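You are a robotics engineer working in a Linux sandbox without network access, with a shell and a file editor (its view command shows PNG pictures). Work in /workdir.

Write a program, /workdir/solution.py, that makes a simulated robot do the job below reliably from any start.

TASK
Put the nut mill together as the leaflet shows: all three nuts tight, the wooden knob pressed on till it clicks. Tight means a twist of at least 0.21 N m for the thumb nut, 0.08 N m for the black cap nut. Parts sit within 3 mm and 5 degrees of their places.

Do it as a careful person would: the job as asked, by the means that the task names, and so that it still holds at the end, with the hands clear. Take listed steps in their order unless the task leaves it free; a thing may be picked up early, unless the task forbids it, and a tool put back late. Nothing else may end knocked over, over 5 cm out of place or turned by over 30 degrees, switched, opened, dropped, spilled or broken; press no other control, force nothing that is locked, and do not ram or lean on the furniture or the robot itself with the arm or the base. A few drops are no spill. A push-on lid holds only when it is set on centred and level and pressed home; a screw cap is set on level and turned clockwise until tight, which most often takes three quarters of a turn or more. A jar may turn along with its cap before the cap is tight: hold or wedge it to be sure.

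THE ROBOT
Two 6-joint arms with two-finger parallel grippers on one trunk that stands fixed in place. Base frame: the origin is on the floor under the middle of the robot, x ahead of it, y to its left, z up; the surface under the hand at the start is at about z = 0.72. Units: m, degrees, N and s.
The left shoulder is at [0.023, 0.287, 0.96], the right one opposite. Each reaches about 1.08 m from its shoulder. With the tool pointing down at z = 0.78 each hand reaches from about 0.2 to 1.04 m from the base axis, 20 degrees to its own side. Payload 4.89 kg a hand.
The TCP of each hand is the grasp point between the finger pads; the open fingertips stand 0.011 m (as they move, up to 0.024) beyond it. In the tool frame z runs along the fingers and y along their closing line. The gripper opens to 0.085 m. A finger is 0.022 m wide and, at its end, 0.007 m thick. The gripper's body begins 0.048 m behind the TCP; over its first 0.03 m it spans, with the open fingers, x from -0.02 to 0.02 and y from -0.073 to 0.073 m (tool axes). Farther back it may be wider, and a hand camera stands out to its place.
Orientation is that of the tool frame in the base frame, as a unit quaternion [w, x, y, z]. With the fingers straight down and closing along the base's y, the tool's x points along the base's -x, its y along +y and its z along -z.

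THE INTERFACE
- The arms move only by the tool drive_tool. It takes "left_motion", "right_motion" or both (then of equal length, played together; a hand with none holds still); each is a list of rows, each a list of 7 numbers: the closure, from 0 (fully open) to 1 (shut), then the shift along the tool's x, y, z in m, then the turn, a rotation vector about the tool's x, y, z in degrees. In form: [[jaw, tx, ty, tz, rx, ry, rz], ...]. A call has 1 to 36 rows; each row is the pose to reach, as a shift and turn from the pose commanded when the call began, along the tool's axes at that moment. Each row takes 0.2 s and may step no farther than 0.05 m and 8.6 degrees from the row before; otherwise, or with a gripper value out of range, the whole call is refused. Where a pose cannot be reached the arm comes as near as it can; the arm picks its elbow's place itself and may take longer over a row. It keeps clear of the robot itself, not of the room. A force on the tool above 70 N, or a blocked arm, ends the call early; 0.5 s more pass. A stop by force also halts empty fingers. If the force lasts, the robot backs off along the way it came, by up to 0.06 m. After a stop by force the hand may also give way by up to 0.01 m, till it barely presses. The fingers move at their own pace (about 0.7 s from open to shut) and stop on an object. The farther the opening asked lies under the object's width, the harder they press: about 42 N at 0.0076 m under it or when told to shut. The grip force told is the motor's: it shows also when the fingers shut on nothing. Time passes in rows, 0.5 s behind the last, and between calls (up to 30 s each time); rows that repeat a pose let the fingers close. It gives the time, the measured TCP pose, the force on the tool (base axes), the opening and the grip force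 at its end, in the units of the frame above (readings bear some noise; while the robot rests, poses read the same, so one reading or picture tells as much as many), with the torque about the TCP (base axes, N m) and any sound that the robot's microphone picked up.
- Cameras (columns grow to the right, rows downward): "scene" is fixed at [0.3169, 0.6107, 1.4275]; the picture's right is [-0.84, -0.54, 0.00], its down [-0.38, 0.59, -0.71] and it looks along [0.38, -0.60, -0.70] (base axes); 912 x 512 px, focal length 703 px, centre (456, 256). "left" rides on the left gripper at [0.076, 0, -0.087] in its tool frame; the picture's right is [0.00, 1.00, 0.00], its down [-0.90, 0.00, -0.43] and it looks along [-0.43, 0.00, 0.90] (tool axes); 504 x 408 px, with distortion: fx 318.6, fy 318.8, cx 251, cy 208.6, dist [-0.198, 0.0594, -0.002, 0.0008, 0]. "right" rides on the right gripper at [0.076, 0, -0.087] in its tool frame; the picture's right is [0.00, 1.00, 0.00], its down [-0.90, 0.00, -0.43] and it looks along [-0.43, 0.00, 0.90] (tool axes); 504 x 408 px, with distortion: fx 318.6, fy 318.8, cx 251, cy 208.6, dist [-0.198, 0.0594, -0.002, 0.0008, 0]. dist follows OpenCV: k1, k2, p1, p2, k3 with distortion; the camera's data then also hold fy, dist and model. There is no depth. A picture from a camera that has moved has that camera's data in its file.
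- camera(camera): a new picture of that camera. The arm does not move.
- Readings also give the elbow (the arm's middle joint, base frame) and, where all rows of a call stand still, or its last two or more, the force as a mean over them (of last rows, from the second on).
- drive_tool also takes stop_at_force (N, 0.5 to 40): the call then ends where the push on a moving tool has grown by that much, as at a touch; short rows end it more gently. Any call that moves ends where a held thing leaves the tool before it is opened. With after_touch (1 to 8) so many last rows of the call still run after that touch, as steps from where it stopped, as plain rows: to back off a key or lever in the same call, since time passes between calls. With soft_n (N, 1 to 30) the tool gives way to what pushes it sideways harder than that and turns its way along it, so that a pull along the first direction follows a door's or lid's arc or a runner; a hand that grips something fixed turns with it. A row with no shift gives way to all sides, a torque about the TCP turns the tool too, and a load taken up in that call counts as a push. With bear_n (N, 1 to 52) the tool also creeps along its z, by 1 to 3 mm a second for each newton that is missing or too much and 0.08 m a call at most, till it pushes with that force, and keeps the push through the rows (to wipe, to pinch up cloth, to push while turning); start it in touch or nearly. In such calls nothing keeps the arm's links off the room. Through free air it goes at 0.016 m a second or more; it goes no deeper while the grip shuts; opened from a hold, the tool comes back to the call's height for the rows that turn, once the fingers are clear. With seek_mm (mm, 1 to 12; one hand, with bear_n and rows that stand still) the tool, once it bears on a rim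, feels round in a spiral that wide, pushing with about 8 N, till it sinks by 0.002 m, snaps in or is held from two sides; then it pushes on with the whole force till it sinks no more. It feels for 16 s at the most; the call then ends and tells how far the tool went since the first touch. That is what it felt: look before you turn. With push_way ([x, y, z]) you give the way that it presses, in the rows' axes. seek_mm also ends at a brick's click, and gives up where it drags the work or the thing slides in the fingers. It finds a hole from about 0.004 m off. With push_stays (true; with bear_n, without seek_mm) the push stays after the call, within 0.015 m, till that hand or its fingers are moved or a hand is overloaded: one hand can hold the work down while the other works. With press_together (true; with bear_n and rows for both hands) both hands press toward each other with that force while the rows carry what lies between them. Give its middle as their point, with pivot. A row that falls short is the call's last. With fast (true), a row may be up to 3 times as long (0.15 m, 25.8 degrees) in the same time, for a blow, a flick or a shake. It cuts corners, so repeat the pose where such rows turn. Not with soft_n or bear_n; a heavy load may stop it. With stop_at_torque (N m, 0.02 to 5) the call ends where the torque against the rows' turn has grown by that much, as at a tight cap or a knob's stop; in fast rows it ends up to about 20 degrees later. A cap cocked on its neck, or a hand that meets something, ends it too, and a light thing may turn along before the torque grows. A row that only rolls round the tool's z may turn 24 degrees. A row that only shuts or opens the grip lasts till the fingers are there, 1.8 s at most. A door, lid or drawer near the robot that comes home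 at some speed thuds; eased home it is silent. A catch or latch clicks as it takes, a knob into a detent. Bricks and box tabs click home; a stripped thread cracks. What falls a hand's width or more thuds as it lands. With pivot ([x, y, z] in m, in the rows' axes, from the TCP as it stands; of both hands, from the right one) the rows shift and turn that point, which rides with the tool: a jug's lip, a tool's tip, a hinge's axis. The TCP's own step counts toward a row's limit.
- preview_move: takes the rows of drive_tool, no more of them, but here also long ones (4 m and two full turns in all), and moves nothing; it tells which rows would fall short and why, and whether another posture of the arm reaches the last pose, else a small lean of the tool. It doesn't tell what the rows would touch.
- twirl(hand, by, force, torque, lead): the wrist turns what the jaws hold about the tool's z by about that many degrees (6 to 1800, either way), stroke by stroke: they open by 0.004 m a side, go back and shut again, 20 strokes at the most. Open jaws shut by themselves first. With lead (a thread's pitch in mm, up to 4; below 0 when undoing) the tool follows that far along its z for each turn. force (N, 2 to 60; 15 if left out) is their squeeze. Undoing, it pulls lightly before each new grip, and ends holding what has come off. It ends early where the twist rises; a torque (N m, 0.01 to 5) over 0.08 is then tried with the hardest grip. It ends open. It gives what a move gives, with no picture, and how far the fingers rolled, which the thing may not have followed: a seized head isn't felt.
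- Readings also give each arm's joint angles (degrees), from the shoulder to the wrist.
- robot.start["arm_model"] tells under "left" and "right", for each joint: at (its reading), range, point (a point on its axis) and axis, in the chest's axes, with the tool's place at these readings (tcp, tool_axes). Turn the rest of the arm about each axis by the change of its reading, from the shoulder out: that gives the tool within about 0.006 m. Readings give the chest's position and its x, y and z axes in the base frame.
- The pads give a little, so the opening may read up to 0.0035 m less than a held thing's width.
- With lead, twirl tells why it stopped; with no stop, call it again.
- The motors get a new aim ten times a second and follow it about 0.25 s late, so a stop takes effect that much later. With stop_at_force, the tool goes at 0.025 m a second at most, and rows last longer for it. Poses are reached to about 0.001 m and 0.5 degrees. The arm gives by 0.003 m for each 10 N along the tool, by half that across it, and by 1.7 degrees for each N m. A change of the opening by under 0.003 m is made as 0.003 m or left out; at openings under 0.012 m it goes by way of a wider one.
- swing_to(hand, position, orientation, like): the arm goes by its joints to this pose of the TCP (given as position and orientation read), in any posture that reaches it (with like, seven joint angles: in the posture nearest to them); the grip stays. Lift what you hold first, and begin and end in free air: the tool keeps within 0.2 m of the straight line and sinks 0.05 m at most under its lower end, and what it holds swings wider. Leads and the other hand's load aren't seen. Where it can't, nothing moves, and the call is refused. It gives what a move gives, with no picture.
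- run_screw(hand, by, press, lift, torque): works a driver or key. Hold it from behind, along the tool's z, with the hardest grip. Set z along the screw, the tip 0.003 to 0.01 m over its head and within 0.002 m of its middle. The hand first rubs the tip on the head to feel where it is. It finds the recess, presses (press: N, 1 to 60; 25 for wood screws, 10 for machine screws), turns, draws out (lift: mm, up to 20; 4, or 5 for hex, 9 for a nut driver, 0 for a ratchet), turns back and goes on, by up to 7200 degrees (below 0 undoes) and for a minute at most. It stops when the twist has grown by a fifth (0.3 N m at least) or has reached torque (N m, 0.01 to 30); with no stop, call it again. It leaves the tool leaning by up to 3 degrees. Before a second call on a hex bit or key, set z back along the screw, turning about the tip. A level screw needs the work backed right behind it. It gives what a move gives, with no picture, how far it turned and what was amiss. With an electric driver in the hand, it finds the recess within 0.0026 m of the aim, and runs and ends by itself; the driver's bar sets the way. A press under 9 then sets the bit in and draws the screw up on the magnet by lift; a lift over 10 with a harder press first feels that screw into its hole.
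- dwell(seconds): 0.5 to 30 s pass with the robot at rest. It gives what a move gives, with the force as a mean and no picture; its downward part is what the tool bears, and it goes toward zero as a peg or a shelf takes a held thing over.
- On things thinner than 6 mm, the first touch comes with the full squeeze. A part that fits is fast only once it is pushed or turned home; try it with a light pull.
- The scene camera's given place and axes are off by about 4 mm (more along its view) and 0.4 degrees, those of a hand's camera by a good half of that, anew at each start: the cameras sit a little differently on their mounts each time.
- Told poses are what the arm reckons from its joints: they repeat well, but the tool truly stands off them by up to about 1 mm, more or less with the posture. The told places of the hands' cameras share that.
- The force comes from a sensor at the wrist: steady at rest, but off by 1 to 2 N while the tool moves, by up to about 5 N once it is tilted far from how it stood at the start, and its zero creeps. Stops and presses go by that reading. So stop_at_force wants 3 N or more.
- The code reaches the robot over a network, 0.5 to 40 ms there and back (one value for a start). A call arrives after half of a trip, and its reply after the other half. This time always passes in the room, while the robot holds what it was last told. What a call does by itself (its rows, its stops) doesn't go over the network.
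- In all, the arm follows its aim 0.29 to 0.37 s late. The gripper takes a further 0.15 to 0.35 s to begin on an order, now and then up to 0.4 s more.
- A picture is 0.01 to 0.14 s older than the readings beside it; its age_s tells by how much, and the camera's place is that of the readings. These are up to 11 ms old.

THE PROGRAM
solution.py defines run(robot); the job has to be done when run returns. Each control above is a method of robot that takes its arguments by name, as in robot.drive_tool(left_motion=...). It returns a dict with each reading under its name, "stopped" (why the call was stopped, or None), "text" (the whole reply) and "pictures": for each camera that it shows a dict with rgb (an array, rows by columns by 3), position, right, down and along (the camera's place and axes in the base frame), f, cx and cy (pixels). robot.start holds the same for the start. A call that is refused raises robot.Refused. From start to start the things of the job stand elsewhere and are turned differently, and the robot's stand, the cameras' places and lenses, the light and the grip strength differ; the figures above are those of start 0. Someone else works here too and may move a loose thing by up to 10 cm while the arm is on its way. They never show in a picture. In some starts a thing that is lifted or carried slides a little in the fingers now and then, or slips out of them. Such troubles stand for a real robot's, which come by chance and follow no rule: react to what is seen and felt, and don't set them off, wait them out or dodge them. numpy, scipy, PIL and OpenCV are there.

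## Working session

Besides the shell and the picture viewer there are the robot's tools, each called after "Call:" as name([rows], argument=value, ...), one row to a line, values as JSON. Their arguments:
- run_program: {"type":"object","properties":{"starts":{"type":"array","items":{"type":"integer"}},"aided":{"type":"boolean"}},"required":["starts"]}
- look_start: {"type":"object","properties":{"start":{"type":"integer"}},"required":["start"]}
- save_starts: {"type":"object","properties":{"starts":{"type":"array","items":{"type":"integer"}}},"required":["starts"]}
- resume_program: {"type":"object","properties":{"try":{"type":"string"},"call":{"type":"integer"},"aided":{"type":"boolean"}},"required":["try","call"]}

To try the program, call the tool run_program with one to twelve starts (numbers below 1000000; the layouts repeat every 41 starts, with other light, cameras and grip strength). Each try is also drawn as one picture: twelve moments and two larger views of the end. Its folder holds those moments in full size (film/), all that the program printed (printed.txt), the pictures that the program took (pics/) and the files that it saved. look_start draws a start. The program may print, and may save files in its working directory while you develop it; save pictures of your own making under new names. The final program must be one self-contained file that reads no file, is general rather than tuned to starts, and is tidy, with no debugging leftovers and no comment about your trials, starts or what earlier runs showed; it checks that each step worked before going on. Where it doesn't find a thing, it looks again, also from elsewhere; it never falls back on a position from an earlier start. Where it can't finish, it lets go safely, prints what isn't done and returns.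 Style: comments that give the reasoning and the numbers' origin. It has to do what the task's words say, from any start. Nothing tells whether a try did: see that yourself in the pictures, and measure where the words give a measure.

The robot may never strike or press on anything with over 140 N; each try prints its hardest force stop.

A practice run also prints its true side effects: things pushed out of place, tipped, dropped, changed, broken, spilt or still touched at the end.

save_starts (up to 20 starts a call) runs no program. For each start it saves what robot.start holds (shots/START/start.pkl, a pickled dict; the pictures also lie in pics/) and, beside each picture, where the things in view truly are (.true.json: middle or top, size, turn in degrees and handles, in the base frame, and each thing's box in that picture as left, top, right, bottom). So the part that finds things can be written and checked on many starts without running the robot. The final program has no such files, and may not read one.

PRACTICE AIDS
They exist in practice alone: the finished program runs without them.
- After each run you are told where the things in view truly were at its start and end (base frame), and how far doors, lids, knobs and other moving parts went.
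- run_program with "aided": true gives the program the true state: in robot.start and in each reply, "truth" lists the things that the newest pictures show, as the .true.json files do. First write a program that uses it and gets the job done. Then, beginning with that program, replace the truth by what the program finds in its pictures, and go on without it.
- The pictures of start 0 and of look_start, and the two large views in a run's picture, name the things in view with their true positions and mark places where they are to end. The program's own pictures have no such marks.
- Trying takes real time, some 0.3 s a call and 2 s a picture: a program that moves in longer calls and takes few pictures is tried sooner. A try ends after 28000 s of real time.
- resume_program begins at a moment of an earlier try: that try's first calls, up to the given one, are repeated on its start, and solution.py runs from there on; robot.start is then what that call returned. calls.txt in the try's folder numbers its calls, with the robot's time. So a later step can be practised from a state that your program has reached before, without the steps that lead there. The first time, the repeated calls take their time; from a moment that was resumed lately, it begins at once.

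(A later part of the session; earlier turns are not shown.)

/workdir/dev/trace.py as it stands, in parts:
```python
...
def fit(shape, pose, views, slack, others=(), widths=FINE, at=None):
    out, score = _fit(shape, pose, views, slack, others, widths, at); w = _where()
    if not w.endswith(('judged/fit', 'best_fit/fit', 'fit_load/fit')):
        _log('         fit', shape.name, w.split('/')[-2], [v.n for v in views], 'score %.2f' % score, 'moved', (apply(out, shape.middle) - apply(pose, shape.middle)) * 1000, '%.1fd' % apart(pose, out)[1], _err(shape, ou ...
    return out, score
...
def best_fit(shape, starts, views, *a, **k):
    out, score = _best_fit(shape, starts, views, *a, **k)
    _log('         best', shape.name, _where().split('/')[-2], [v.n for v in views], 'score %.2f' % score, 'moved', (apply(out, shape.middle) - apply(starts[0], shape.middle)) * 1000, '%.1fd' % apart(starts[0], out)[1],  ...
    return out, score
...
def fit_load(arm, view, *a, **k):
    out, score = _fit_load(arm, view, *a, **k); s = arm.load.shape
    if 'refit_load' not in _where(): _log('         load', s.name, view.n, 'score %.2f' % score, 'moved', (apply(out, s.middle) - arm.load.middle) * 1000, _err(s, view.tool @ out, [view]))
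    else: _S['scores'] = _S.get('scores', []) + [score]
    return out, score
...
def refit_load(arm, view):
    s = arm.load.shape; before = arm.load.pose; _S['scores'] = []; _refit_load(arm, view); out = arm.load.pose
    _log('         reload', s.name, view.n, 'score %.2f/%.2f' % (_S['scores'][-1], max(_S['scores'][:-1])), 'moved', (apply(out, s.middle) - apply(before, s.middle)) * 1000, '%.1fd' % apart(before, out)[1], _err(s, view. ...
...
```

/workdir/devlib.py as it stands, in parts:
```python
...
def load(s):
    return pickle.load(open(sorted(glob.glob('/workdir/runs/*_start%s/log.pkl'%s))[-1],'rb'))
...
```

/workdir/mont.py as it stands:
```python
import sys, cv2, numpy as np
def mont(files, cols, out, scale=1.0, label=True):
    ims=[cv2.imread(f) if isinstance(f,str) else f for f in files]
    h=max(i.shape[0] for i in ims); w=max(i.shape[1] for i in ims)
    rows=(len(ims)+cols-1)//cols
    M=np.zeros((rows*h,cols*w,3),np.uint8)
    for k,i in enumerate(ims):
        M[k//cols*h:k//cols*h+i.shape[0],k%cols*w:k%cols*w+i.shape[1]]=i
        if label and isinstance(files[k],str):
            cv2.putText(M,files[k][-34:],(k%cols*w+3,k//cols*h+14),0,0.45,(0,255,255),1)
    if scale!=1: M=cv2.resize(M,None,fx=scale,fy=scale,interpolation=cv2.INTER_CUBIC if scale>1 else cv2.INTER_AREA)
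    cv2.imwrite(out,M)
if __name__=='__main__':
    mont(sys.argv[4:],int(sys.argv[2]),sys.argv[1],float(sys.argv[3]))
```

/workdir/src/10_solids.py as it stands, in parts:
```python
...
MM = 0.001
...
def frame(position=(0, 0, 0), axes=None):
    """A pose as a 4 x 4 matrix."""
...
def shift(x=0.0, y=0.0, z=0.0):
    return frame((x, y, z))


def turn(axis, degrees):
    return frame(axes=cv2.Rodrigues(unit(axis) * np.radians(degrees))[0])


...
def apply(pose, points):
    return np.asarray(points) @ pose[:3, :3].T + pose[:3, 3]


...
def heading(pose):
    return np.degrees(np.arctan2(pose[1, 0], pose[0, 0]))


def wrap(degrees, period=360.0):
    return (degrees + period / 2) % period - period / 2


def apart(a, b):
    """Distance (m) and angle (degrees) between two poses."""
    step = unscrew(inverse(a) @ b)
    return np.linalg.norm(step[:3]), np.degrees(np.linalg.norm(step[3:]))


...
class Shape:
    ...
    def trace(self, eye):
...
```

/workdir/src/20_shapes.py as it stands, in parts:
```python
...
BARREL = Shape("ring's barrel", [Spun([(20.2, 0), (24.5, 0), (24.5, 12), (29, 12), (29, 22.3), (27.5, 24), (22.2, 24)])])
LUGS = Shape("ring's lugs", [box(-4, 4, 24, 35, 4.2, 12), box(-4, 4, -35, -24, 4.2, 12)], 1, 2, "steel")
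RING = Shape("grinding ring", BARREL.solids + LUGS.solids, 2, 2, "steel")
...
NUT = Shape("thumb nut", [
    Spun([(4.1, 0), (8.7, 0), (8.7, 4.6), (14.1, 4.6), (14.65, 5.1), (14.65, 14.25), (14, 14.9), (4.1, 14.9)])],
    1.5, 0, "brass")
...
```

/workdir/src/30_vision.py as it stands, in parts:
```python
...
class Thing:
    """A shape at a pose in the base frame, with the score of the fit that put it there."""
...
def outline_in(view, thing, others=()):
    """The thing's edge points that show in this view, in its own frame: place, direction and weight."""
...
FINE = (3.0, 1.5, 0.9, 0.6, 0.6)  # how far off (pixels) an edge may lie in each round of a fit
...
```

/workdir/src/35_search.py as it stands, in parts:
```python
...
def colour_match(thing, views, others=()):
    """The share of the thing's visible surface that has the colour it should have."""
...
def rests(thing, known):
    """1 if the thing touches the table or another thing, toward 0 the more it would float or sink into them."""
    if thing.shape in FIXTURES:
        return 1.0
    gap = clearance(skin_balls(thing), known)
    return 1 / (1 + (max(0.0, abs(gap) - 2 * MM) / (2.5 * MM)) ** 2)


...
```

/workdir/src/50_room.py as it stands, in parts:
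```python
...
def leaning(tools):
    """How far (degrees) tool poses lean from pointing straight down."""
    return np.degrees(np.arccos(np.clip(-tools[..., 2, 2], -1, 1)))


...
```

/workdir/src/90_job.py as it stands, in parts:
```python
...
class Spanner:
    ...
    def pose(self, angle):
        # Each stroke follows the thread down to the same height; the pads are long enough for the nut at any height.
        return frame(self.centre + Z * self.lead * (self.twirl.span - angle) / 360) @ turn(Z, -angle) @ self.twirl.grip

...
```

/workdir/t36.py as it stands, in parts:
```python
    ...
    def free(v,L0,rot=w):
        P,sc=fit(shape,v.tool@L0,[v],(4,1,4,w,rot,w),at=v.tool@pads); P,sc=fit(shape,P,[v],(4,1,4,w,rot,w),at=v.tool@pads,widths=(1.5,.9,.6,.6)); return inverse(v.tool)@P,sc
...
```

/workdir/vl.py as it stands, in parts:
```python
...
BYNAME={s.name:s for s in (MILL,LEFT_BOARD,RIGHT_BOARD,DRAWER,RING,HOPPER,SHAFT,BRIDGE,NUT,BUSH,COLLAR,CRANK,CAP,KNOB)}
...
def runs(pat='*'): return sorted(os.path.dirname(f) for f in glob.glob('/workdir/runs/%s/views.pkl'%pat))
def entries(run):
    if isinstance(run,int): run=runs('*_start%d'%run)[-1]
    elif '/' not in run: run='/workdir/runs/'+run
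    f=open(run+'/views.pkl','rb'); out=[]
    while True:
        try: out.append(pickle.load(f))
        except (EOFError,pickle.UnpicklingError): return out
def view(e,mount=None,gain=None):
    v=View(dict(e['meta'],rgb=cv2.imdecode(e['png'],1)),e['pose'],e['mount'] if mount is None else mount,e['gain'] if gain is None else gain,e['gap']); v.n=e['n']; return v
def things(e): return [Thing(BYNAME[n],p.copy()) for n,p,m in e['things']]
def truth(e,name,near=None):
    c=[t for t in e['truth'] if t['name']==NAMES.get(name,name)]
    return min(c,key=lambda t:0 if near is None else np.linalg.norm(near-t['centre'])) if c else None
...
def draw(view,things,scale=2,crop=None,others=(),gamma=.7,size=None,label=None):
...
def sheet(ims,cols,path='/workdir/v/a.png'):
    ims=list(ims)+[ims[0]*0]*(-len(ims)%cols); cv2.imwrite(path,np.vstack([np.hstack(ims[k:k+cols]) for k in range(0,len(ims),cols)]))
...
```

```bash
cd /workdir && python - <<'EOF'
import glob,re,numpy as np
for f in sorted(glob.glob('runs/02[01]*/trace.txt')):
    for l in open(f):
        if (' settle ' in l or ' found ' in l) and 'ERR' in l:
            sc=float(re.search(r'score (\S+)',l)[1]); e=np.array(re.search(r'ERR \[(.*?)\]',l)[1].split(),float); t=re.search(r'tilt (\S+)/(\S+)',l)
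            dt=abs(float(t[1])-float(t[2])) if t[2]!='None' else 0
            if 'collar' in l: dt=min(dt,abs(180-dt), abs(180-float(t[1])-float(t[2])))
            if (sc<.36 or np.linalg.norm(e[:2])>2 or abs(e[2])>3.5 or dt>6) and not ('104' in f and 'bush' in l) and not ('t85' in f and 'crank' in l) and not ('111' in f and 'drawer' in l): print(f[5:-10],re.sub(' +',' ',l.strip()))
EOF
```

```text
020_start56 found mill body score 0.39 [ 793.3 -126.4 806.4] yaw -90 ERR [-0.7 2.6 1.4] tilt 0/0
020_start56 found parts board score 0.29 [ 771.3 -400.8 727.6] yaw -89 ERR [ 0.3 2.2 -0.4] tilt 0/0
020_start56 found grinding shaft score 0.27 [703.9 166.2 798.8] yaw -86 ERR [-0.1 -0.8 0.8] tilt 0/0
020_start56 settle grinding shaft [35, 36] score 0.28 [-294.6 -93. 79.3] ERR [ 0. -0.4 0.6] tilt 0/0
020_start56 settle grinding shaft [35, 36] score 0.11 [-242.9 -133.3 9.2] ERR [-40.7 -51.7 -69.6] tilt 93/0
020_start56 settle grinding shaft [35, 36] score 0.17 [-241.7 -131.8 17.1] ERR [-39.2 -53. -61.6] tilt 103/0
020_start56 found grinding shaft score 0.17 [664.8 114. 736.4] yaw -88 ERR [-39.2 -53. -61.6] tilt 103/0
020_start56 settle crank [76, 77] score 0.55 [422.8 -87.7 23.3] ERR [ 0.9 -0.4 1.1] tilt 18/11
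020_start57 found hopper board score 0.32 [712.5 257.9 731.7] yaw -86 ERR [-0.5 -3.1 0.7] tilt 0/0
020_start58 found mill body score 0.57 [706. -43.4 806.7] yaw -88 ERR [-3. -1.4 1.7] tilt 0/0
020_start58 found parts board score 0.27 [ 648.5 -336. 730. ] yaw -94 ERR [-3.5 0. 2. ] tilt 0/0
020_start58 found bush score 0.44 [ 530.4 -185.3 735.1] yaw 180 ERR [-1.6 -0.3 2.1] tilt 69/90
020_start58 found hopper board score 0.32 [663.8 237. 732.4] yaw -93 ERR [-3.2 2. 1.4] tilt 0/0
020_start58 found thumb nut score 0.39 [ 598.5 -362.8 730.9] yaw -137 ERR [ 0.5 0.2 -4.1] tilt 0/180
020_start58 settle thumb nut [66, 67] score 0.29 [ 316.5 -123.8 9.8] ERR [ 0.5 -0.1 -4.8] tilt 0/180
020_start58 settle thumb nut [70, 71] score 0.40 [-160.1 -121.4 21.3] ERR [ 3.4 1.3 -0.8] tilt 87/90
020_start58 settle thumb nut [78, 79] score 0.02 [-65. -7.6 166.4] ERR [32.6 5.1 67.7] tilt 28/180
020_start58 settle thumb nut [78, 79] score 0.02 [-61.3 -3.8 166.1] ERR [36.5 1.5 67.4] tilt 89/180
020_start58 settle thumb nut [78, 79] score 0.09 [-71.2 -21. 7.2] ERR [ 19.3 10.6 -91.6] tilt 63/180
020_start58 settle thumb nut [78, 79] score 0.08 [ 4.1 -71.9 15.1] ERR [-28.8 -66.6 -83.7] tilt 101/180
020_start58 found thumb nut score 0.09 [686.3 28.6 727.4] yaw -128 ERR [ 19.3 10.6 -91.6] tilt 63/180
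020_start58 found thumb nut score 0.04 [622. -53.6 733.7] yaw 51 ERR [-45. -71.6 -85.3] tilt 77/180
020_start58 found thumb nut score 0.05 [ 926.8 -325.4 735.8] yaw 26 ERR [ 214.8 -220.4 -145.2] tilt 139/0
020_start58 found thumb nut score 0.03 [605.6 256.5 740.5] yaw -154 ERR [-61.4 238.5 -78.5] tilt 123/180
020_start58 found thumb nut score 0.16 [675.2 36.1 739.3] yaw -86 ERR [ 8.2 18.1 -79.7] tilt 85/180
020_start58 settle thumb nut [104, 105] score 0.01 [-73. -30.9 19.4] ERR [ 9.3 12.1 -79.4] tilt 65/180
020_start58 settle thumb nut [104, 105] score 0.01 [-81.7 -28.1 15.3] ERR [ 11.7 20.9 -83.5] tilt 112/180
020_start58 settle thumb nut [104, 105] score 0.06 [-21.8 -87.4 35.1] ERR [-45.3 -41.2 -63.8] tilt 54/180
020_start58 settle thumb nut [104, 105] score 0.05 [-127.4 30.9 19.9] ERR [ 69. 68.8 -78.8] tilt 96/180
020_start58 found thumb nut score 0.06 [621.7 -23.2 755.2] yaw 51 ERR [-45.3 -41.2 -63.8] tilt 54/180
020_start61 found parts board score 0.16 [ 669.3 -359.8 729.2] yaw -93 ERR [0.3 0.2 1.2] tilt 0/0
020_start65 found hopper board score 0.25 [795.9 194.1 728. ] yaw -90 ERR [-1.1 -1.9 -3. ] tilt 0/0
020_start65 found thumb nut score 0.52 [ 690.2 -333.1 730.1] yaw 127 ERR [ 0.2 -0.1 1.1] tilt 20/13
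020_start65 settle thumb nut [75, 76] score 0.23 [ 131.7 -109.2 13.5] ERR [-0.9 -0.1 -0.5] tilt 0/0
020_start65 settle thumb nut [75, 76] score 0.22 [ 131.7 -109.2 13.5] ERR [-0.8 -0.1 -0.5] tilt 0/0
020_start65 settle thumb nut [75, 76] score 0.24 [ 131.5 -108.7 13.3] ERR [-0.3 0.1 -0.7] tilt 4/0
020_start65 settle thumb nut [75, 76] score 0.22 [ 131.6 -109.2 13.5] ERR [-0.8 -0.1 -0.5] tilt 0/0
020_start65 found thumb nut score 0.24 [ 701.7 -213.9 734.3] yaw 142 ERR [-0.3 0.1 -0.7] tilt 4/0
020_start65 settle bush [83, 84] score 0.32 [458.6 -82.3 8.3] ERR [-0.3 0.3 1.1] tilt 180/180
020_start65 settle bush [83, 84] score 0.32 [458.6 -82.3 8.3] ERR [-0.3 0.3 1.1] tilt 180/180
020_start65 settle bush [83, 84] score 0.32 [458.6 -82.3 8.3] ERR [-0.3 0.3 1.2] tilt 180/180
020_start65 settle bush [83, 84] score 0.26 [456. -83.7 8.8] ERR [-1.7 2.9 1.6] tilt 26/180
020_start65 found bush score 0.32 [ 723.7 -541.7 730.2] yaw -173 ERR [-0.3 0.3 1.2] tilt 180/180
020_start65 settle bush [89, 90] score 0.33 [458.8 -82.6 7.3] ERR [-0.6 0.1 0.1] tilt 180/180
020_start65 settle bush [89, 90] score 0.33 [458.8 -82.6 7.3] ERR [-0.6 0.1 0.1] tilt 180/180
020_start65 settle bush [89, 90] score 0.33 [458.8 -82.6 7.3] ERR [-0.6 0.1 0.1] tilt 180/180
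020_start65 settle bush [89, 90] score 0.27 [457.4 -82.5 6.5] ERR [-0.5 1.5 -0.6] tilt 31/180
020_start65 found bush score 0.33 [ 723.4 -541.9 729.1] yaw -179 ERR [-0.6 0.1 0.1] tilt 180/180
020_start65 settle bush [95, 96] score 0.33 [459.1 -82.2 6.2] ERR [-0.2 -0.2 -0.9] tilt 180/180
020_start65 settle bush [95, 96] score 0.32 [459.1 -82.2 6.2] ERR [-0.2 -0.2 -0.9] tilt 180/180
020_start65 settle bush [95, 96] score 0.32 [459.1 -82.2 6.2] ERR [-0.2 -0.2 -0.9] tilt 180/180
020_start65 settle bush [95, 96] score 0.32 [459.1 -82.3 6.2] ERR [-0.2 -0.2 -0.9] tilt 180/180
020_start65 found bush score 0.32 [ 723.8 -542.2 728.1] yaw 33 ERR [-0.2 -0.2 -0.9] tilt 180/180
020_start65 settle bush [101, 102] score 0.35 [459.5 -82.1 6.6] ERR [-0.1 -0.6 -0.6] tilt 176/180
020_start65 settle bush [101, 102] score 0.35 [459.5 -82.1 6.6] ERR [-0.1 -0.6 -0.5] tilt 176/180
020_start65 settle bush [107, 108] score 0.33 [458.4 -82.3 8.1] ERR [-0.3 0.5 0.9] tilt 180/180
020_start65 settle bush [107, 108] score 0.33 [458.4 -82.3 8.1] ERR [-0.3 0.5 0.9] tilt 180/180
020_start65 settle bush [110, 111] score 0.32 [458. -84.3 8. ] ERR [-0.2 0.4 0.8] tilt 180/180
020_start65 settle bush [110, 111] score 0.32 [458. -84.3 8. ] ERR [-0.2 0.4 0.8] tilt 180/180
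020_start65 settle bush [110, 111] score 0.32 [458. -84.3 8. ] ERR [-0.2 0.4 0.8] tilt 180/180
020_start65 settle bush [110, 111] score 0.30 [456.4 -85.1 6.8] ERR [-1. 2. -0.4] tilt 25/180
020_start65 found bush score 0.32 [ 723.8 -541.6 729.8] yaw 170 ERR [-0.2 0.4 0.8] tilt 180/180
020_start65 found knob score 0.11 [671.2 161.2 740.5] yaw 98 ERR [417.2 264.2 727.5] tilt 56/82
020_start65 settle knob [158, 159] score 0.11 [-240.7 -145.5 18.1] ERR [415.1 261.2 725.2] tilt 71/82
020_start65 settle knob [158, 159] score 0.11 [-241.4 -144.1 15.9] ERR [416.6 261.9 723.1] tilt 120/82
020_start65 settle knob [158, 159] score 0.11 [-244.8 -144.1 15.9] ERR [416.6 265.3 723.1] tilt 117/82
020_start65 settle knob [158, 159] score 0.11 [-266.7 -144.9 17.4] ERR [416.1 287.2 724.5] tilt 106/82
020_start65 found knob score 0.11 [670.1 184.2 737.5] yaw -101 ERR [416.1 287.2 724.5] tilt 106/82
020_start65 found knob score 0.08 [ 922.1 -464. 732.6] yaw 165 ERR [ 668.1 -361. 719.6] tilt 92/82
020_start65 found knob score 0.11 [917.9 325.8 742.7] yaw 18 ERR [663.9 428.8 729.7] tilt 74/82
020_start65 settle knob [172, 173] score 0.09 [-406.3 101.3 20.9] ERR [663.7 423.9 728.1] tilt 72/82
020_start65 settle knob [172, 173] score 0.09 [-400.8 101.6 20.1] ERR [663.9 418.5 727.2] tilt 72/82
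020_start65 settle knob [172, 173] score 0.05 [-416.2 105.1 9.7] ERR [667.6 433.8 716.8] tilt 97/82
020_start65 settle knob [172, 173] score 0.08 [-411. 105.6 16.4] ERR [668. 428.6 723.5] tilt 94/82
020_start65 found knob score 0.08 [922. 325.6 736.5] yaw 178 ERR [668. 428.6 723.5] tilt 94/82
020_start65 found knob score 0.09 [678.2 67. 738.7] yaw -92 ERR [424.2 170. 725.7] tilt 127/82
020_start65 found knob score 0.17 [822. 505.8 733.7] yaw -8 ERR [568. 608.8 720.7] tilt 81/82
020_start65 settle knob [187, 188] score 0.04 [-586.9 4.4 10.5] ERR [568.8 605.3 716.8] tilt 73/82
020_start65 settle knob [187, 188] score 0.12 [-594.8 4.3 13.9] ERR [568.8 613.2 720.1] tilt 72/82
020_start65 settle knob [187, 188] score 0.08 [-582.2 -10.3 19.1] ERR [554. 600.8 725.3] tilt 102/82
020_start65 settle knob [187, 188] score 0.10 [-545.1 58.8 17.7] ERR [622.6 563. 724.2] tilt 87/82
020_start65 found knob score 0.10 [876.6 460. 737.2] yaw 170 ERR [622.6 563. 724.2] tilt 87/82
020_start65 found knob score 0.08 [ 921.8 -465. 733.2] yaw -151 ERR [ 667.8 -362. 720.2] tilt 88/82
020_start65 found knob score 0.11 [917.7 323.2 743. ] yaw 20 ERR [663.7 426.2 730. ] tilt 74/82
020_start65 settle knob [201, 202] score 0.11 [-409.3 103.5 15.1] ERR [665.8 426.8 722.1] tilt 72/82
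020_start65 settle knob [201, 202] score 0.11 [-403.3 101.7 20.9] ERR [663.8 420.8 727.9] tilt 72/82
020_start65 settle knob [201, 202] score 0.07 [-410.5 104.6 11.7] ERR [666.9 428. 718.7] tilt 72/82
020_start65 settle knob [201, 202] score 0.13 [-418.5 104.6 12.4] ERR [667. 436. 719.4] tilt 97/82
020_start65 found knob score 0.13 [921. 333. 732.4] yaw 2 ERR [667. 436. 719.4] tilt 97/82
020_start65 found knob score 0.09 [678.3 62.4 739.1] yaw -92 ERR [424.3 165.4 726.1] tilt 132/82
020_start66 found mill body score 0.23 [708.5 56.3 801.3] yaw 87 ERR [-35.5 198.3 -3.7] tilt 9/0
020_start66 found parts board score 0.04 [ 752.1 -340.8 730.8] yaw 90 ERR [-2.9 67.2 2.8] tilt 3/0
020_start66 found mill body score 0.19 [708.2 56.3 801.7] yaw -93 ERR [-35.8 198.3 -3.3] tilt 8/0
020_start66 found mill body score 0.22 [ 709.6 -308.4 799.5] yaw -90 ERR [ -34.4 -166.4 -5.5] tilt 17/0
020_start66 found parts board score 0.03 [ 752.7 -484.8 732.9] yaw -91 ERR [ -2.3 -76.8 4.9] tilt 4/0
020_start66 found mill body score 0.17 [721.4 42.5 796.5] yaw -3 ERR [-22.6 184.5 -8.5] tilt 10/0
020_start66 found mill body score 0.18 [ 710.3 -307.3 811.8] yaw -91 ERR [ -33.7 -165.3 6.8] tilt 3/0
020_start66 found parts board score 0.06 [ 753.9 -404.6 728.1] yaw 90 ERR [-1.1 3.4 0.1] tilt 2/0
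020_start67 found mill body score 0.53 [ 791.5 -127.2 804.3] yaw 86 ERR [-2.5 -1.2 -0.7] tilt 0/0
020_start67 found parts board score 0.30 [ 798.7 -421. 728.5] yaw -95 ERR [-2.3 0. 0.5] tilt 0/0
020_start67 found thumb nut score 0.54 [ 704.2 -389. 735.5] yaw 146 ERR [0.2 1. 0.5] tilt 9/0
020_start67 settle thumb nut [55, 56] score 0.19 [269.5 -70.2 13.5] ERR [-1. 0.7 -1.7] tilt 6/0
020_start67 settle thumb nut [55, 56] score 0.20 [269.4 -70.3 13.6] ERR [-1. 0.9 -1.5] tilt 6/0
020_start67 settle thumb nut [55, 56] score 0.20 [269.6 -70.3 13.4] ERR [-1. 0.7 -1.7] tilt 5/0
020_start67 settle thumb nut [55, 56] score 0.20 [269.5 -70.2 13.5] ERR [-1. 0.8 -1.6] tilt 6/0
020_start67 found thumb nut score 0.20 [ 703. -389.2 733.4] yaw -161 ERR [-1. 0.8 -1.6] tilt 6/0
020_start67 found knob score 0.22 [ 744.2 -108.3 745. ] yaw -0 ERR [490.2 -21.3 732. ] tilt 84/82
020_start67 settle knob [119, 120] score 0.18 [-13.8 -52.9 23.2] ERR [487.9 -21.3 729.1] tilt 60/82
020_start67 settle knob [119, 120] score 0.15 [-19.7 -57.9 22.2] ERR [483.3 -15.1 728. ] tilt 106/82
020_start67 settle knob [119, 120] score 0.01 [-17.3 -42.8 28.9] ERR [498.2 -18.5 734.8] tilt 144/82
020_start67 settle knob [119, 120] score 0.00 [ 7.2 -44.2 31.5] ERR [495. -42.9 737.5] tilt 54/82
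020_start67 found knob score 0.01 [ 752.2 -105.5 747.8] yaw 125 ERR [498.2 -18.5 734.8] tilt 144/82
020_start67 found knob score 0.09 [ 682.5 -374. 733.2] yaw -178 ERR [ 428.5 -287. 720.2] tilt 71/82
020_start67 found knob score 0.17 [800.9 324. 733.6] yaw 2 ERR [546.9 411. 720.6] tilt 80/82
020_start67 settle knob [133, 134] score 0.02 [-449.9 -23.3 10.2] ERR [549.4 411.4 715. ] tilt 78/82
020_start67 settle knob [133, 134] score 0.07 [-448.3 -24.4 19.1] ERR [548. 409.9 724. ] tilt 56/82
020_start67 settle knob [133, 134] score 0.18 [-452.5 -30.2 20.6] ERR [542.6 414.5 725.4] tilt 81/82
020_start67 settle knob [133, 134] score 0.15 [-451.5 -44.2 18.2] ERR [528.6 414.5 723. ] tilt 81/82
020_start67 found knob score 0.18 [796.6 327.5 738.4] yaw 102 ERR [542.6 414.5 725.4] tilt 81/82
020_start67 found knob score 0.12 [676.7 10.3 737.7] yaw -60 ERR [422.7 97.3 724.7] tilt 61/82
020_start67 settle knob [141, 142] score 0.04 [-125.8 -123.2 18. ] ERR [426. 95.5 723.3] tilt 68/82
020_start67 settle knob [141, 142] score 0.06 [-123.1 -130.8 17.3] ERR [418.2 93.3 722.6] tilt 129/82
020_start67 settle knob [141, 142] score 0.01 [ -80.3 -142.5 24.9] ERR [403.4 51.5 730.4] tilt 82/82
020_start67 settle knob [141, 142] score 0.10 [-146.8 -148.2 20.4] ERR [402.6 118.3 725.7] tilt 121/82
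020_start67 found knob score 0.10 [656.6 31.3 738.7] yaw -136 ERR [402.6 118.3 725.7] tilt 121/82
020_start67 found knob score 0.14 [677.1 109.9 732.8] yaw 39 ERR [423.1 196.9 719.8] tilt 89/82
020_start67 settle knob [150, 151] score 0.10 [-225.2 -137.4 19.6] ERR [419.5 196.2 724.8] tilt 72/82
020_start67 settle knob [150, 151] score 0.14 [-224.4 -137.1 19.8] ERR [419.7 195.3 725. ] tilt 72/82
020_start67 settle knob [150, 151] score 0.14 [-231.8 -137.5 19.4] ERR [419.8 202.8 724.6] tilt 72/82
020_start67 settle knob [150, 151] score 0.07 [-254.6 -139.8 22.9] ERR [419.3 225.7 728. ] tilt 125/82
020_start67 found knob score 0.14 [673.8 115.8 737.6] yaw -1 ERR [419.8 202.8 724.6] tilt 72/82
020_start67 found knob score 0.10 [ 701.3 -573.8 732.5] yaw 156 ERR [ 447.3 -486.8 719.5] tilt 78/82
020_start67 settle knob [158, 159] score 0.09 [455.5 -59. 9.5] ERR [ 446.3 -488.6 716.7] tilt 86/82
020_start67 settle knob [158, 159] score 0.14 [455.2 -58.4 11.4] ERR [ 446.8 -488.3 718.6] tilt 88/82
020_start67 settle knob [158, 159] score 0.12 [463.6 -57.6 11.2] ERR [ 447. -496.7 718.5] tilt 90/82
020_start67 settle knob [158, 159] score 0.12 [470.3 -59.4 18. ] ERR [ 444.7 -503.2 725.3] tilt 72/82
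020_start67 found knob score 0.12 [ 698.7 -590.2 738.3] yaw 2 ERR [ 444.7 -503.2 725.3] tilt 72/82
020_start67 found knob score 0.17 [800.9 324.1 733.2] yaw 59 ERR [546.9 411.1 720.2] tilt 81/82
020_start67 settle knob [166, 167] score 0.03 [-449.5 -23.6 10.6] ERR [549.9 411.3 715.5] tilt 82/82
020_start67 settle knob [166, 167] score 0.18 [-452.4 -32.1 18.6] ERR [541.6 414.8 723.5] tilt 81/82
020_start67 settle knob [166, 167] score 0.18 [-452.1 -30.9 21. ] ERR [542.8 414.4 725.9] tilt 81/82
020_start67 settle knob [166, 167] score 0.06 [-463.1 -48.3 21.6] ERR [526.3 426.7 726.5] tilt 110/82
020_start67 found knob score 0.18 [796.8 327.4 738.9] yaw 35 ERR [542.8 414.4 725.9] tilt 81/82
020_start67 found knob score 0.12 [677. 10.5 738.6] yaw -61 ERR [423. 97.5 725.6] tilt 63/82
020_start67 settle knob [174, 175] score 0.04 [-123.2 -122.8 20.9] ERR [426.3 93.4 726.4] tilt 63/82
020_start67 settle knob [174, 175] score 0.08 [-128.7 -132.1 19.8] ERR [417.4 99.6 725.3] tilt 42/82
020_start67 settle knob [174, 175] score 0.10 [ -81.9 -144.5 19. ] ERR [401.5 53.8 724.6] tilt 55/82
020_start67 settle knob [174, 175] score 0.05 [-138.5 -140.5 26.2] ERR [409.8 110. 731.6] tilt 36/82
020_start67 found knob score 0.10 [655.5 -33.2 737.6] yaw 77 ERR [401.5 53.8 724.6] tilt 55/82
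021_start111 found mill body score 0.47 [734.1 -77.3 805.4] yaw 160 ERR [ 1.1 -2.3 -0.6] tilt 0/1
021_start111 found parts board score 0.26 [ 648. -376.8 727.5] yaw -95 ERR [ 0. -1.8 -0.5] tilt 0/0
021_start111 found thumb nut score 0.40 [ 549.8 -239.8 730.1] yaw -148 ERR [ 1.8 0.2 -1.9] tilt 47/38
021_start111 found grinding ring score 0.11 [589.5 28.3 737.2] yaw 129 ERR [ -98.5 -311.7 -2.8] tilt 0/0
021_start111 found grinding shaft score 0.16 [623.3 48.9 745.7] yaw -174 ERR [ 81.3 -33.1 14.7] tilt 110/96
021_start111 found grinding ring score 0.13 [ 825.8 -247.3 731. ] yaw 134 ERR [ 137.8 -587.3 -9. ] tilt 0/0
021_start111 found grinding shaft score 0.29 [651.9 -48.9 747.1] yaw 21 ERR [ 109.9 -130.9 16.1] tilt 93/96
021_start111 settle grinding ring [117, 118] score 0.03 [-147.4 134.8 3.6] ERR [ 139.2 -591.6 -13.8] tilt 0/0
021_start111 settle grinding ring [117, 118] score 0.08 [-136.9 91.9 14.3] ERR [ 143.9 -547.7 -2.9] tilt 10/0
021_start111 settle grinding ring [117, 118] score 0.01 [-174.6 67.8 24. ] ERR [ 187.4 -537.9 7.2] tilt 20/0
021_start111 found grinding ring score 0.08 [ 831.9 -207.7 737.1] yaw 173 ERR [ 143.9 -547.7 -2.9] tilt 10/0
021_start111 found grinding ring score 0.16 [1034. -195.8 741.6] yaw 42 ERR [ 346. -535.8 1.6] tilt 26/0
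021_start111 settle grinding ring [125, 126] score 0.13 [-324. 8.7 15.5] ERR [ 348. -533.1 0.5] tilt 27/0
021_start111 settle grinding ring [125, 126] score 0.01 [-329.1 33.5 21.5] ERR [ 344.4 -558.1 6.5] tilt 9/0
021_start111 settle grinding ring [125, 126] score 0.12 [-322.5 12.1 15.6] ERR [ 345.5 -535.8 0.7] tilt 19/0
021_start111 found grinding ring score 0.12 [1033.5 -195.8 740.7] yaw 53 ERR [ 345.5 -535.8 0.7] tilt 19/0
021_start111 found grinding ring score 0.10 [ 825.9 -220.8 738.6] yaw 135 ERR [ 137.9 -560.8 -1.4] tilt 20/0
021_start111 settle grinding ring [133, 134] score 0.09 [-133.7 105. 18.6] ERR [ 136.3 -559. 1.3] tilt 31/0
021_start111 settle grinding ring [133, 134] score 0.08 [-129.8 100. 14.9] ERR [ 134.4 -553. -2.5] tilt 18/0
021_start111 settle grinding ring [133, 134] score 0.00 [-185.4 50.9 28.1] ERR [ 203.2 -525.7 11.6] tilt 17/0
021_start111 found grinding ring score 0.08 [ 822.4 -213. 737.5] yaw 173 ERR [ 134.4 -553. -2.5] tilt 18/0
021_start111 settle grinding shaft [153, 154] score 0.17 [89.5 1.5 19.8] ERR [ 107.8 -127.9 10.1] tilt 94/96
021_start111 settle grinding shaft [153, 154] score 0.17 [90.7 9.2 29.9] ERR [ 103.9 -134.7 20.2] tilt 84/96
021_start111 settle grinding shaft [153, 154] score 0.17 [90.7 9.2 29.9] ERR [ 103.9 -134.7 20.2] tilt 84/96
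021_start111 found grinding shaft score 0.17 [645.9 -52.7 751.2] yaw 64 ERR [ 103.9 -134.7 20.2] tilt 84/96
021_start111 settle grinding shaft [161, 162] score 0.34 [233.2 -82.6 11.1] ERR [ 1.1 -0. 0.4] tilt 95/96
021_start120 found mill body score 0.51 [ 821.9 -138.7 805.2] yaw 3 ERR [-3.1 -2.7 0.2] tilt 0/0
021_start120 found parts board score 0.24 [ 808.4 -404.3 731.8] yaw -84 ERR [-2.6 -1.3 3.8] tilt 0/0
021_start120 found hopper board score 0.35 [811.7 111.1 731.6] yaw -87 ERR [-2.3 -1.9 0.6] tilt 0/0
021_start120 settle thumb nut [53, 54] score 0.49 [-113.1 -150.1 12.7] ERR [-7.3 4.2 -2.2] tilt 0/0
021_start120 settle thumb nut [53, 54] score 0.49 [-113.1 -150.1 12.7] ERR [-7.3 4.2 -2.2] tilt 0/0
021_start121 found hopper board score 0.29 [707. 191.9 730.8] yaw -90 ERR [ 2. -0.1 -0.2] tilt 0/0
021_start82 found mill body score 0.55 [706.8 -87.9 801.2] yaw -91 ERR [-2.2 -2.9 -3.8] tilt 0/0
021_start82 found parts board score 0.27 [ 703.1 -388.8 728.4] yaw -85 ERR [-1.9 -1.8 0.4] tilt 0/0
021_start82 found hopper board score 0.34 [708.4 192.4 735. ] yaw -93 ERR [-1.6 -1.6 4. ] tilt 0/0
021_start82 found grinding shaft score 0.32 [635.1 286.6 735.1] yaw -97 ERR [ 0.1 -0.4 0.1] tilt 92/91
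021_start85 found mill body score 0.45 [ 873.7 -136.2 806.5] yaw 90 ERR [-1.3 -3.2 1.5] tilt 0/0
021_start85 found parts board score 0.27 [ 867.1 -435.9 728.3] yaw -86 ERR [-2.9 -1.9 0.3] tilt 0/0
021_start85 settle thumb nut [63, 64] score 0.17 [273.4 -83. 14. ] ERR [-0.2 -0.4 -0.3] tilt 0/0
021_start85 settle thumb nut [63, 64] score 0.17 [273.4 -82.9 14. ] ERR [-0.1 -0.4 -0.3] tilt 0/0
021_start85 settle thumb nut [63, 64] score 0.17 [273.4 -82.9 14. ] ERR [-0.1 -0.4 -0.3] tilt 0/0
021_start85 settle thumb nut [63, 64] score 0.17 [273.4 -82.9 14. ] ERR [-0.1 -0.4 -0.3] tilt 0/0
021_start85 found thumb nut score 0.17 [ 792.9 -407.4 734.7] yaw -145 ERR [-0.1 -0.4 -0.3] tilt 0/0
021_start88 found mill body score 0.55 [ 784.3 -140.9 808.8] yaw -170 ERR [-2.7 -1.9 3.8] tilt 0/0
021_start88 found parts board score 0.31 [ 761.7 -437.1 731.7] yaw -80 ERR [-1.3 -0.1 3.7] tilt 0/0
021_start88 found hopper board score 0.33 [779.5 140.1 731.3] yaw -85 ERR [-0.5 -1.9 0.3] tilt 0/0
021_start88 settle thumb nut [81, 82] score 0.33 [-167.7 -279.2 15. ] ERR [-0.2 0.3 0.2] tilt 0/0
021_start88 settle thumb nut [81, 82] score 0.34 [-167.7 -279.2 15. ] ERR [-0.2 0.3 0.2] tilt 0/0
021_start89 found parts board score 0.39 [ 755.5 -360.1 728.9] yaw -90 ERR [ 0.5 -2.1 0.9] tilt 0/0
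021_start89 found hopper board score 0.38 [756.8 190.2 731.3] yaw -90 ERR [ 1.8 -1.8 0.3] tilt 0/0
021_start89 found grinding shaft score 0.35 [912.1 106.2 732.3] yaw 134 ERR [ 0.1 -0.8 1.3] tilt 95/96
021_start92 found mill body score 0.55 [ 743.3 -130.5 803.3] yaw 86 ERR [-2.7 -0.5 -1.7] tilt 0/0
021_start92 found parts board score 0.31 [ 700.8 -408.2 730. ] yaw -89 ERR [-0.2 -1.2 2. ] tilt 0/0
021_start92 found hopper board score 0.32 [706.1 140.1 729.8] yaw -90 ERR [ 1.1 -1.9 -1.2] tilt 0/0
021_start92 settle grinding shaft [35, 36] score 0.33 [-253.7 -113.2 20.8] ERR [ 0.2 -0.4 0.5] tilt 96/96
021_start92 settle grinding shaft [35, 36] score 0.33 [-253.7 -113.2 20.8] ERR [ 0.2 -0.4 0.5] tilt 96/96
021_start92 found grinding shaft score 0.33 [649.2 129.6 739.5] yaw 178 ERR [ 0.2 -0.4 0.5] tilt 96/96
021_start92 settle thumb nut [57, 58] score 0.24 [ 232. -115.2 13.5] ERR [-0.6 -0.2 -0.2] tilt 0/0
021_start92 settle thumb nut [57, 58] score 0.25 [ 232. -115.2 13.5] ERR [-0.6 -0.1 -0.2] tilt 0/0
021_start92 settle thumb nut [57, 58] score 0.25 [ 232. -115.2 13.5] ERR [-0.6 -0.1 -0.2] tilt 0/0
021_start92 settle thumb nut [57, 58] score 0.12 [ 237.6 -114.4 15.8] ERR [-0.2 -5.8 2.1] tilt 55/0
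021_start92 found thumb nut score 0.25 [ 615.4 -353.1 734.8] yaw -144 ERR [-0.6 -0.1 -0.2] tilt 0/0
021_start96 found hopper board score 0.35 [705.1 141.5 728.8] yaw -90 ERR [ 0.1 -0.5 -2.2] tilt 0/0
```

```bash
cd /workdir && cat > t52.py <<'EOF'
from vl import *
ims=[]
for s,ns in ((85,(63,64)),(92,(57,58)),(67,(55,56)),(120,(53,54))):
    E=entries(s); vs=[view(E[n]) for n in ns]; T=things(E[ns[1]+1]); c=vs[0].pose[:3,3]+.18*vs[0].pose[:3,2]
    t=min((t for t in T if t.shape is NUT),key=lambda t:np.linalg.norm(t.middle-c)); known=[x for x in T if x is not t]
    p,e=fit(NUT,t.pose,vs,(1,1,1,1,1,1)); print(s,'edges %.2f rests %.2f colour %.2f'%(e,rests(t,known),colour_match(t,vs)),t.middle*1000,[truth(E[n],'thumb nut',t.middle)['centre'] for n in ns])
    for v in vs: ims.append(draw(v,[t],scale=2,crop=130,label='%d %d'%(s,v.n)))
sheet(ims,4)
EOF
python t52.py
```

```text
85 edges 0.29 rests 1.00 colour 0.19 [ 792.9 -407.4  734.7] [[0.793, -0.407, 0.735], [0.793, -0.407, 0.735]]
92 edges 0.32 rests 1.00 colour 0.36 [ 615.4 -353.1  734.8] [[0.616, -0.353, 0.735], [0.616, -0.353, 0.735]]
67 edges 0.30 rests 1.00 colour 0.32 [ 703.  -389.1  733.5] [[0.704, -0.39, 0.735], [0.704, -0.39, 0.735]]
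120 edges 0.49 rests 1.00 colour 0.80 [ 719.7 -291.8  733.8] [[0.719, -0.292, 0.735], [0.727, -0.296, 0.736]]
```

View /workdir/v/a.png

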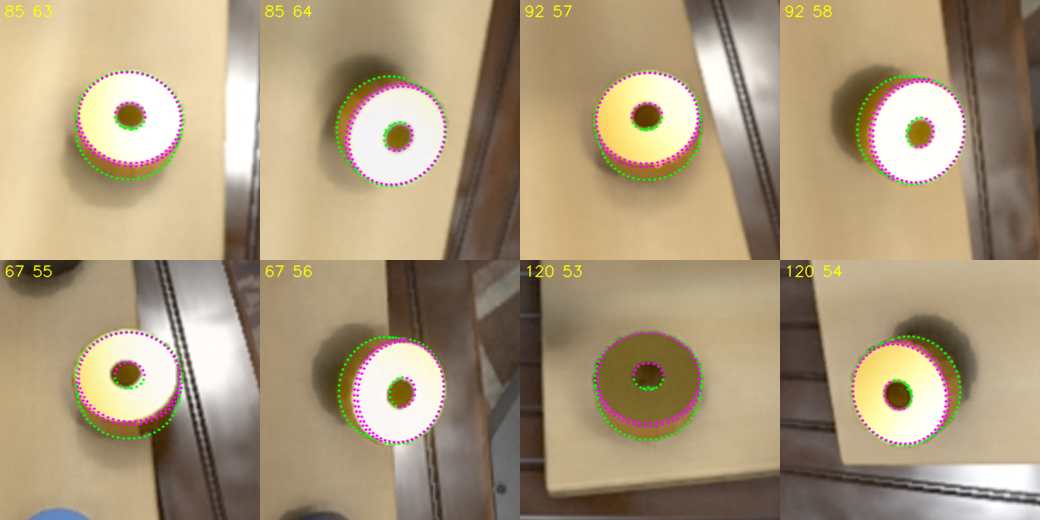

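```bash
cd /workdir && cat > t53.py <<'EOF'
from vl import *
import types
def err(e,v,L):
    s=L.shape; P=v.tool@L.pose; t=truth(e,s.name,apply(P,s.middle))
    return (v.tool[:3,:3].T@(apply(P,s.middle)-t['centre'])*1000) if t else np.full(3,np.nan)
def cases(names):
    for r in runs('02*'):
        E=entries(r); last=None
        for k,e in enumerate(E):
            if e['load'] and e['where'].endswith('pick'): last=e
            elif e['load'] and e['load'][0] in names and e['where'].endswith('insert') and last: yield r,last,e
if __name__=='__main__':
  for r,A,B in cases(sys.argv[1:]):
    shape=BYNAME[B['load'][0]]; va,vb=view(A),view(B); L=B['load'][1]; u,_,vt=np.linalg.svd(L[:3,:3]); L=frame(L[:3,3],u@vt)
    arm=types.SimpleNamespace(load=Thing(shape,L),gap=B['gap'],taken=va.tool); e0=err(B,vb,arm.load)
    c=time.process_time(); refit_load(arm,vb); c=time.process_time()-c; e1=err(B,vb,arm.load); s1=fit_load(arm,vb,(.05,.05,.05,0))[1]; L1=arm.load.pose
    arm.load=Thing(shape,L); free=max((fit_load(arm,vb,(2,.5,2,3),shift(x*MM,0,z*MM)) for x in (-3,0,3) for z in (-2,0,2,4)),key=lambda p:p[1])
    print(r[-12:],shape.name[-6:],B['n'],'lean %.0f'%leaning(vb.tool),'before',e0,'refit',e1,'%.2f %.1fd'%(s1,apart(L,L1)[1]),'free',err(B,vb,Thing(shape,free[0])),'%.2f %.1fd'%(free[1],apart(L,free[0])[1]))
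EOF
python t53.py crank bridge
```

```text
/020_start56 bridge 45 lean 1 before [-0.4 -0.4  0.8] refit [-0.4 -0.3  0.7] 0.54 0.4d free [-0.  -0.3  0.5] 0.56 0.4d
/020_start56 crank 80 lean 1 before [-0.2 -0.6 -1.6] refit [-0.3 -0.8  0. ] 0.56 2.1d free [-0.4 -0.7  0. ] 0.55 3.3d
/020_start57 bridge 45 lean 1 before [0.1 0.2 0.5] refit [0.1 0.2 0.4] 0.54 0.1d free [0.1 0.2 0.1] 0.55 0.3d
/020_start57 crank 80 lean 1 before [-0.2  0.4 -0.1] refit [-0.2  0.3 -0.1] 0.54 0.7d free [-0.1  0.3 -0.4] 0.54 0.8d
/020_start58 bridge 45 lean 0 before [0.2 0.2 0.4] refit [0.1 0.2 0.2] 0.59 0.2d free [ 0.5  0.2 -0.2] 0.60 0.2d
/020_start60 bridge 95 lean 1 before [-1.6  0.4  0.4] refit [-1.7  0.3  0.3] 0.52 0.2d free [-1.7  0.3  0.2] 0.52 0.2d
/020_start60 bridge 96 lean 0 before [-1.2  0.1 -0.4] refit [-1.2  0.1 -0.3] 0.52 0.4d free [-1.2  0.1 -0.4] 0.52 0.4d
/020_start60 bridge 97 lean 0 before [-0.9  0.2 -0.2] refit [-0.9  0.2 -0.3] 0.53 0.1d free [-0.8  0.2 -0.5] 0.54 0.1d
/020_start60 bridge 103 lean 1 before [-1.8  0.2 -0.2] refit [-1.8  0.1 -0.3] 0.52 0.1d free [-1.8  0.1 -0.4] 0.53 0.1d
/020_start60 bridge 104 lean 1 before [-1.2 -0.1  0.7] refit [-1.2 -0.1  0.7] 0.52 0.2d free [-1.1 -0.1  0.6] 0.53 0.2d
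/020_start60 bridge 105 lean 1 before [-0.8 -0.5  0.6] refit [-0.8 -0.5  0.6] 0.53 0.2d free [-0.8 -0.5  0.5] 0.53 0.2d
/020_start60 bridge 111 lean 0 before [-0.9 -0.4 -2.3] refit [-0.9 -0.4  0. ] 0.47 0.2d free [-0.8 -0.4 -0. ] 0.47 0.3d
/020_start60 bridge 112 lean 0 before [-1.2  0.1 -0.3] refit [-1.2  0.1 -0.3] 0.49 0.1d free [-1.2  0.1 -0.3] 0.49 0.1d
/020_start60 bridge 113 lean 1 before [-1.7 -0.1  0.3] refit [-1.6 -0.1  0.3] 0.51 0.1d free [-1.6 -0.1  0.2] 0.51 0.1d
/020_start65 bridge 49 lean 0 before [0.4 0.2 0.6] refit [0.4 0.2 0.4] 0.47 0.2d free [ 1.1  0.1 -0.2] 0.49 0.4d
/020_start65 crank 131 lean 0 before [ 0.5  0.2 -0.6] refit [ 0.4  0.2 -0.6] 0.46 0.5d free [0.5 0.2 0. ] 0.48 1.6d
/020_start67 bridge 45 lean 15 before [ 1.   0.1 -1.8] refit [-0.   0.1  1.4] 0.60 4.3d free [0.  0.1 1.5] 0.60 4.4d
/020_start67 crank 88 lean 1 before [0.9 0.2 0.7] refit [0.9 0.2 0.8] 0.58 0.3d free [0.7 0.2 1.1] 0.59 0.4d
021_start104 bridge 62 lean 0 before [-0.1 -0.1  0.6] refit [-0.1 -0.1  0.4] 0.59 0.3d free [-0.1 -0.1  0.2] 0.59 0.4d
021_start111 bridge 173 lean 1 before [ 0.7  0.7 -0.2] refit [ 0.7  0.7 -0.5] 0.54 0.1d free [ 0.7  0.7 -0.5] 0.54 0.1d
021_start120 bridge 51 lean 0 before [-0.2 -0.3  0.2] refit [-0.3 -0.3 -0.1] 0.55 0.4d free [ 0.2 -0.3 -0.6] 0.57 0.5d
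021_start120 crank 99 lean 0 before [ 0.2  0.5 -0.6] refit [ 0.3  0.5 -0.7] 0.57 0.3d free [ 0.4  0.5 -1.4] 0.59 0.8d
021_start121 bridge 51 lean 0 before [-0.3  0.4 -0.6] refit [-0.3  0.4 -1. ] 0.58 0.4d free [-0.2  0.4 -1.2] 0.59 0.5d
021_start121 crank 88 lean 1 before [-2.4  0.8 -1.5] refit [-2.3  0.7 -1.3] 0.37 1.1d free [ 0.1  0.7 -1.2] 0.57 1.8d
/021_start82 bridge 47 lean 0 before [ 0.3  0.3 -0.2] refit [ 0.3  0.3 -0.4] 0.61 0.2d free [ 0.3  0.3 -0.5] 0.61 0.3d
/021_start82 crank 88 lean 1 before [-0.3  0.1 -0.6] refit [-0.3  0.1 -0.3] 0.57 0.4d free [-0.4  0.1  0.1] 0.58 0.2d
/021_start85 bridge 53 lean 0 before [-0.4 -0.2  1. ] refit [-0.6 -0.2  0.7] 0.54 0.2d free [-0.2 -0.2  0.3] 0.56 0.3d
/021_start88 bridge 71 lean 1 before [0.  0.1 0.2] refit [-0.  0. -0.] 0.63 0.2d free [ 0.   0.  -0.1] 0.63 0.2d
/021_start88 crank 108 lean 0 before [-0.4  0.4 -0.9] refit [-0.4  0.5 -0.9] 0.59 0.1d free [-0.4  0.5 -0.9] 0.59 0.1d
/021_start89 bridge 65 lean 1 before [-0.1  0.5 -0.8] refit [-0.1  0.5 -0.9] 0.60 0.1d free [-0.   0.5 -1. ] 0.60 0.1d
/021_start89 crank 124 lean 0 before [ 0.1  0.4 -1.1] refit [ 0.   0.4 -1. ] 0.61 0.1d free [-0.1  0.4 -0.7] 0.62 0.2d
/021_start92 bridge 47 lean 1 before [-0.2 -0.1  0.1] refit [-0.2 -0.1  0. ] 0.50 0.5d free [-0.2 -0.1 -0.1] 0.51 0.5d
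/021_start92 crank 88 lean 0 before [-0.5  0.   0.3] refit [-0.5  0.   0.2] 0.51 0.3d free [-0.4  0.  -0. ] 0.51 0.3d
/021_start96 bridge 47 lean 0 before [ 0.5 -0.1  0.9] refit [ 0.5 -0.1  0.9] 0.61 0.1d free [ 0.5 -0.1  0.9] 0.61 0.1d
/021_start96 crank 85 lean 1 before [-0.7 -0.4  1. ] refit [-0.2 -0.3 -0.8] 0.61 0.5d free [-0.  -0.2 -0.9] 0.62 0.9d
```

```bash
cd /workdir && cat > t54.py <<'EOF'
from t53 import *
for r,A,B in cases(['grinding ring']):
    shape=RING; va,vb=view(A),view(B); L=B['load'][1]; u,_,vt=np.linalg.svd(L[:3,:3]); L=frame(L[:3,3],u@vt)
    arm=types.SimpleNamespace(load=Thing(shape,L),gap=B['gap'],taken=va.tool); refit_load(arm,vb)
    P=vb.tool@arm.load.pose; t=truth(B,'grinding ring'); ye=lambda P:wrap(heading(P)-t['yaw'],180)
    starts=[P@turn(Z,a) for a in range(-12,13,3)]
    s0=fit(LUGS,P,[vb],(.01,)*6,[Thing(BARREL,P)],FINE[1:],P)[1]
    Q,s=best_fit(LUGS,starts,[vb],(0.01,0.01,0.01,0.01,0.01,3),[Thing(BARREL,P)],FINE[1:])
    print(r[-12:],B['n'],'lugs in tool %.0f'%wrap(heading(L)+90,180),'n',len(outline_in(vb,Thing(LUGS,P),[Thing(BARREL,P)])[0]),'err %.1f (%.2f) -> %.1f (%.2f)'%(ye(P),s0,ye(Q),s))
EOF
python t54.py
```

```text
/020_start56 27 lugs in tool -54 n 54 err -0.0 (0.24) -> -1.1 (0.31)
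/020_start57 27 lugs in tool -36 n 55 err 0.1 (0.28) -> -0.5 (0.34)
/020_start58 27 lugs in tool 36 n 55 err 0.5 (0.35) -> 0.6 (0.36)
/020_start60 77 lugs in tool -36 n 55 err -0.2 (0.30) -> -0.4 (0.30)
/020_start61 27 lugs in tool 36 n 56 err -56.2 (0.02) -> -41.6 (0.09)
/020_start61 28 lugs in tool 36 n 56 err -52.0 (0.01) -> -46.3 (0.05)
/020_start61 29 lugs in tool 36 n 55 err -51.7 (0.01) -> -47.4 (0.07)
/020_start61 35 lugs in tool -54 n 54 err -44.2 (0.00) -> -51.6 (0.02)
/020_start61 36 lugs in tool -54 n 54 err -44.9 (0.00) -> -53.7 (0.02)
/020_start61 37 lugs in tool -54 n 54 err -44.7 (0.00) -> -53.3 (0.02)
/020_start61 43 lugs in tool -36 n 55 err -62.9 (0.00) -> -66.2 (0.05)
/020_start61 44 lugs in tool -36 n 55 err -68.2 (0.00) -> -72.9 (0.05)
/020_start61 45 lugs in tool -36 n 55 err -67.9 (0.01) -> -73.6 (0.04)
/020_start65 27 lugs in tool 36 n 55 err -0.1 (0.34) -> 0.4 (0.37)
/020_start67 27 lugs in tool 71 n 31 err 0.1 (0.29) -> 0.8 (0.32)
021_start104 31 lugs in tool 71 n 31 err 0.8 (0.32) -> -0.9 (0.35)
021_start111 145 lugs in tool -36 n 56 err 0.2 (0.25) -> -0.1 (0.26)
021_start120 31 lugs in tool 72 n 2 err 1.6 (0.11) -> -0.8 (0.12)
021_start121 27 lugs in tool -36 n 56 err -0.5 (0.31) -> -0.6 (0.31)
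/021_start82 27 lugs in tool -54 n 54 err 0.3 (0.26) -> -0.9 (0.32)
/021_start85 32 lugs in tool -72 n 4 err -2.5 (0.00) -> 1.0 (0.12)
/021_start88 36 lugs in tool -71 n 4 err -0.2 (0.05) -> -2.2 (0.13)
/021_start89 36 lugs in tool -54 n 54 err 3.1 (0.14) -> -0.9 (0.32)
/021_start89 37 lugs in tool -54 n 53 err 8.2 (0.06) -> -1.3 (0.25)
/021_start89 38 lugs in tool -54 n 52 err 8.2 (0.09) -> -1.6 (0.29)
/021_start89 44 lugs in tool -54 n 54 err 0.1 (0.26) -> -1.2 (0.35)
/021_start92 27 lugs in tool -36 n 55 err 0.0 (0.30) -> -0.3 (0.30)
/021_start96 27 lugs in tool -54 n 54 err 0.4 (0.31) -> -0.3 (0.36)
```

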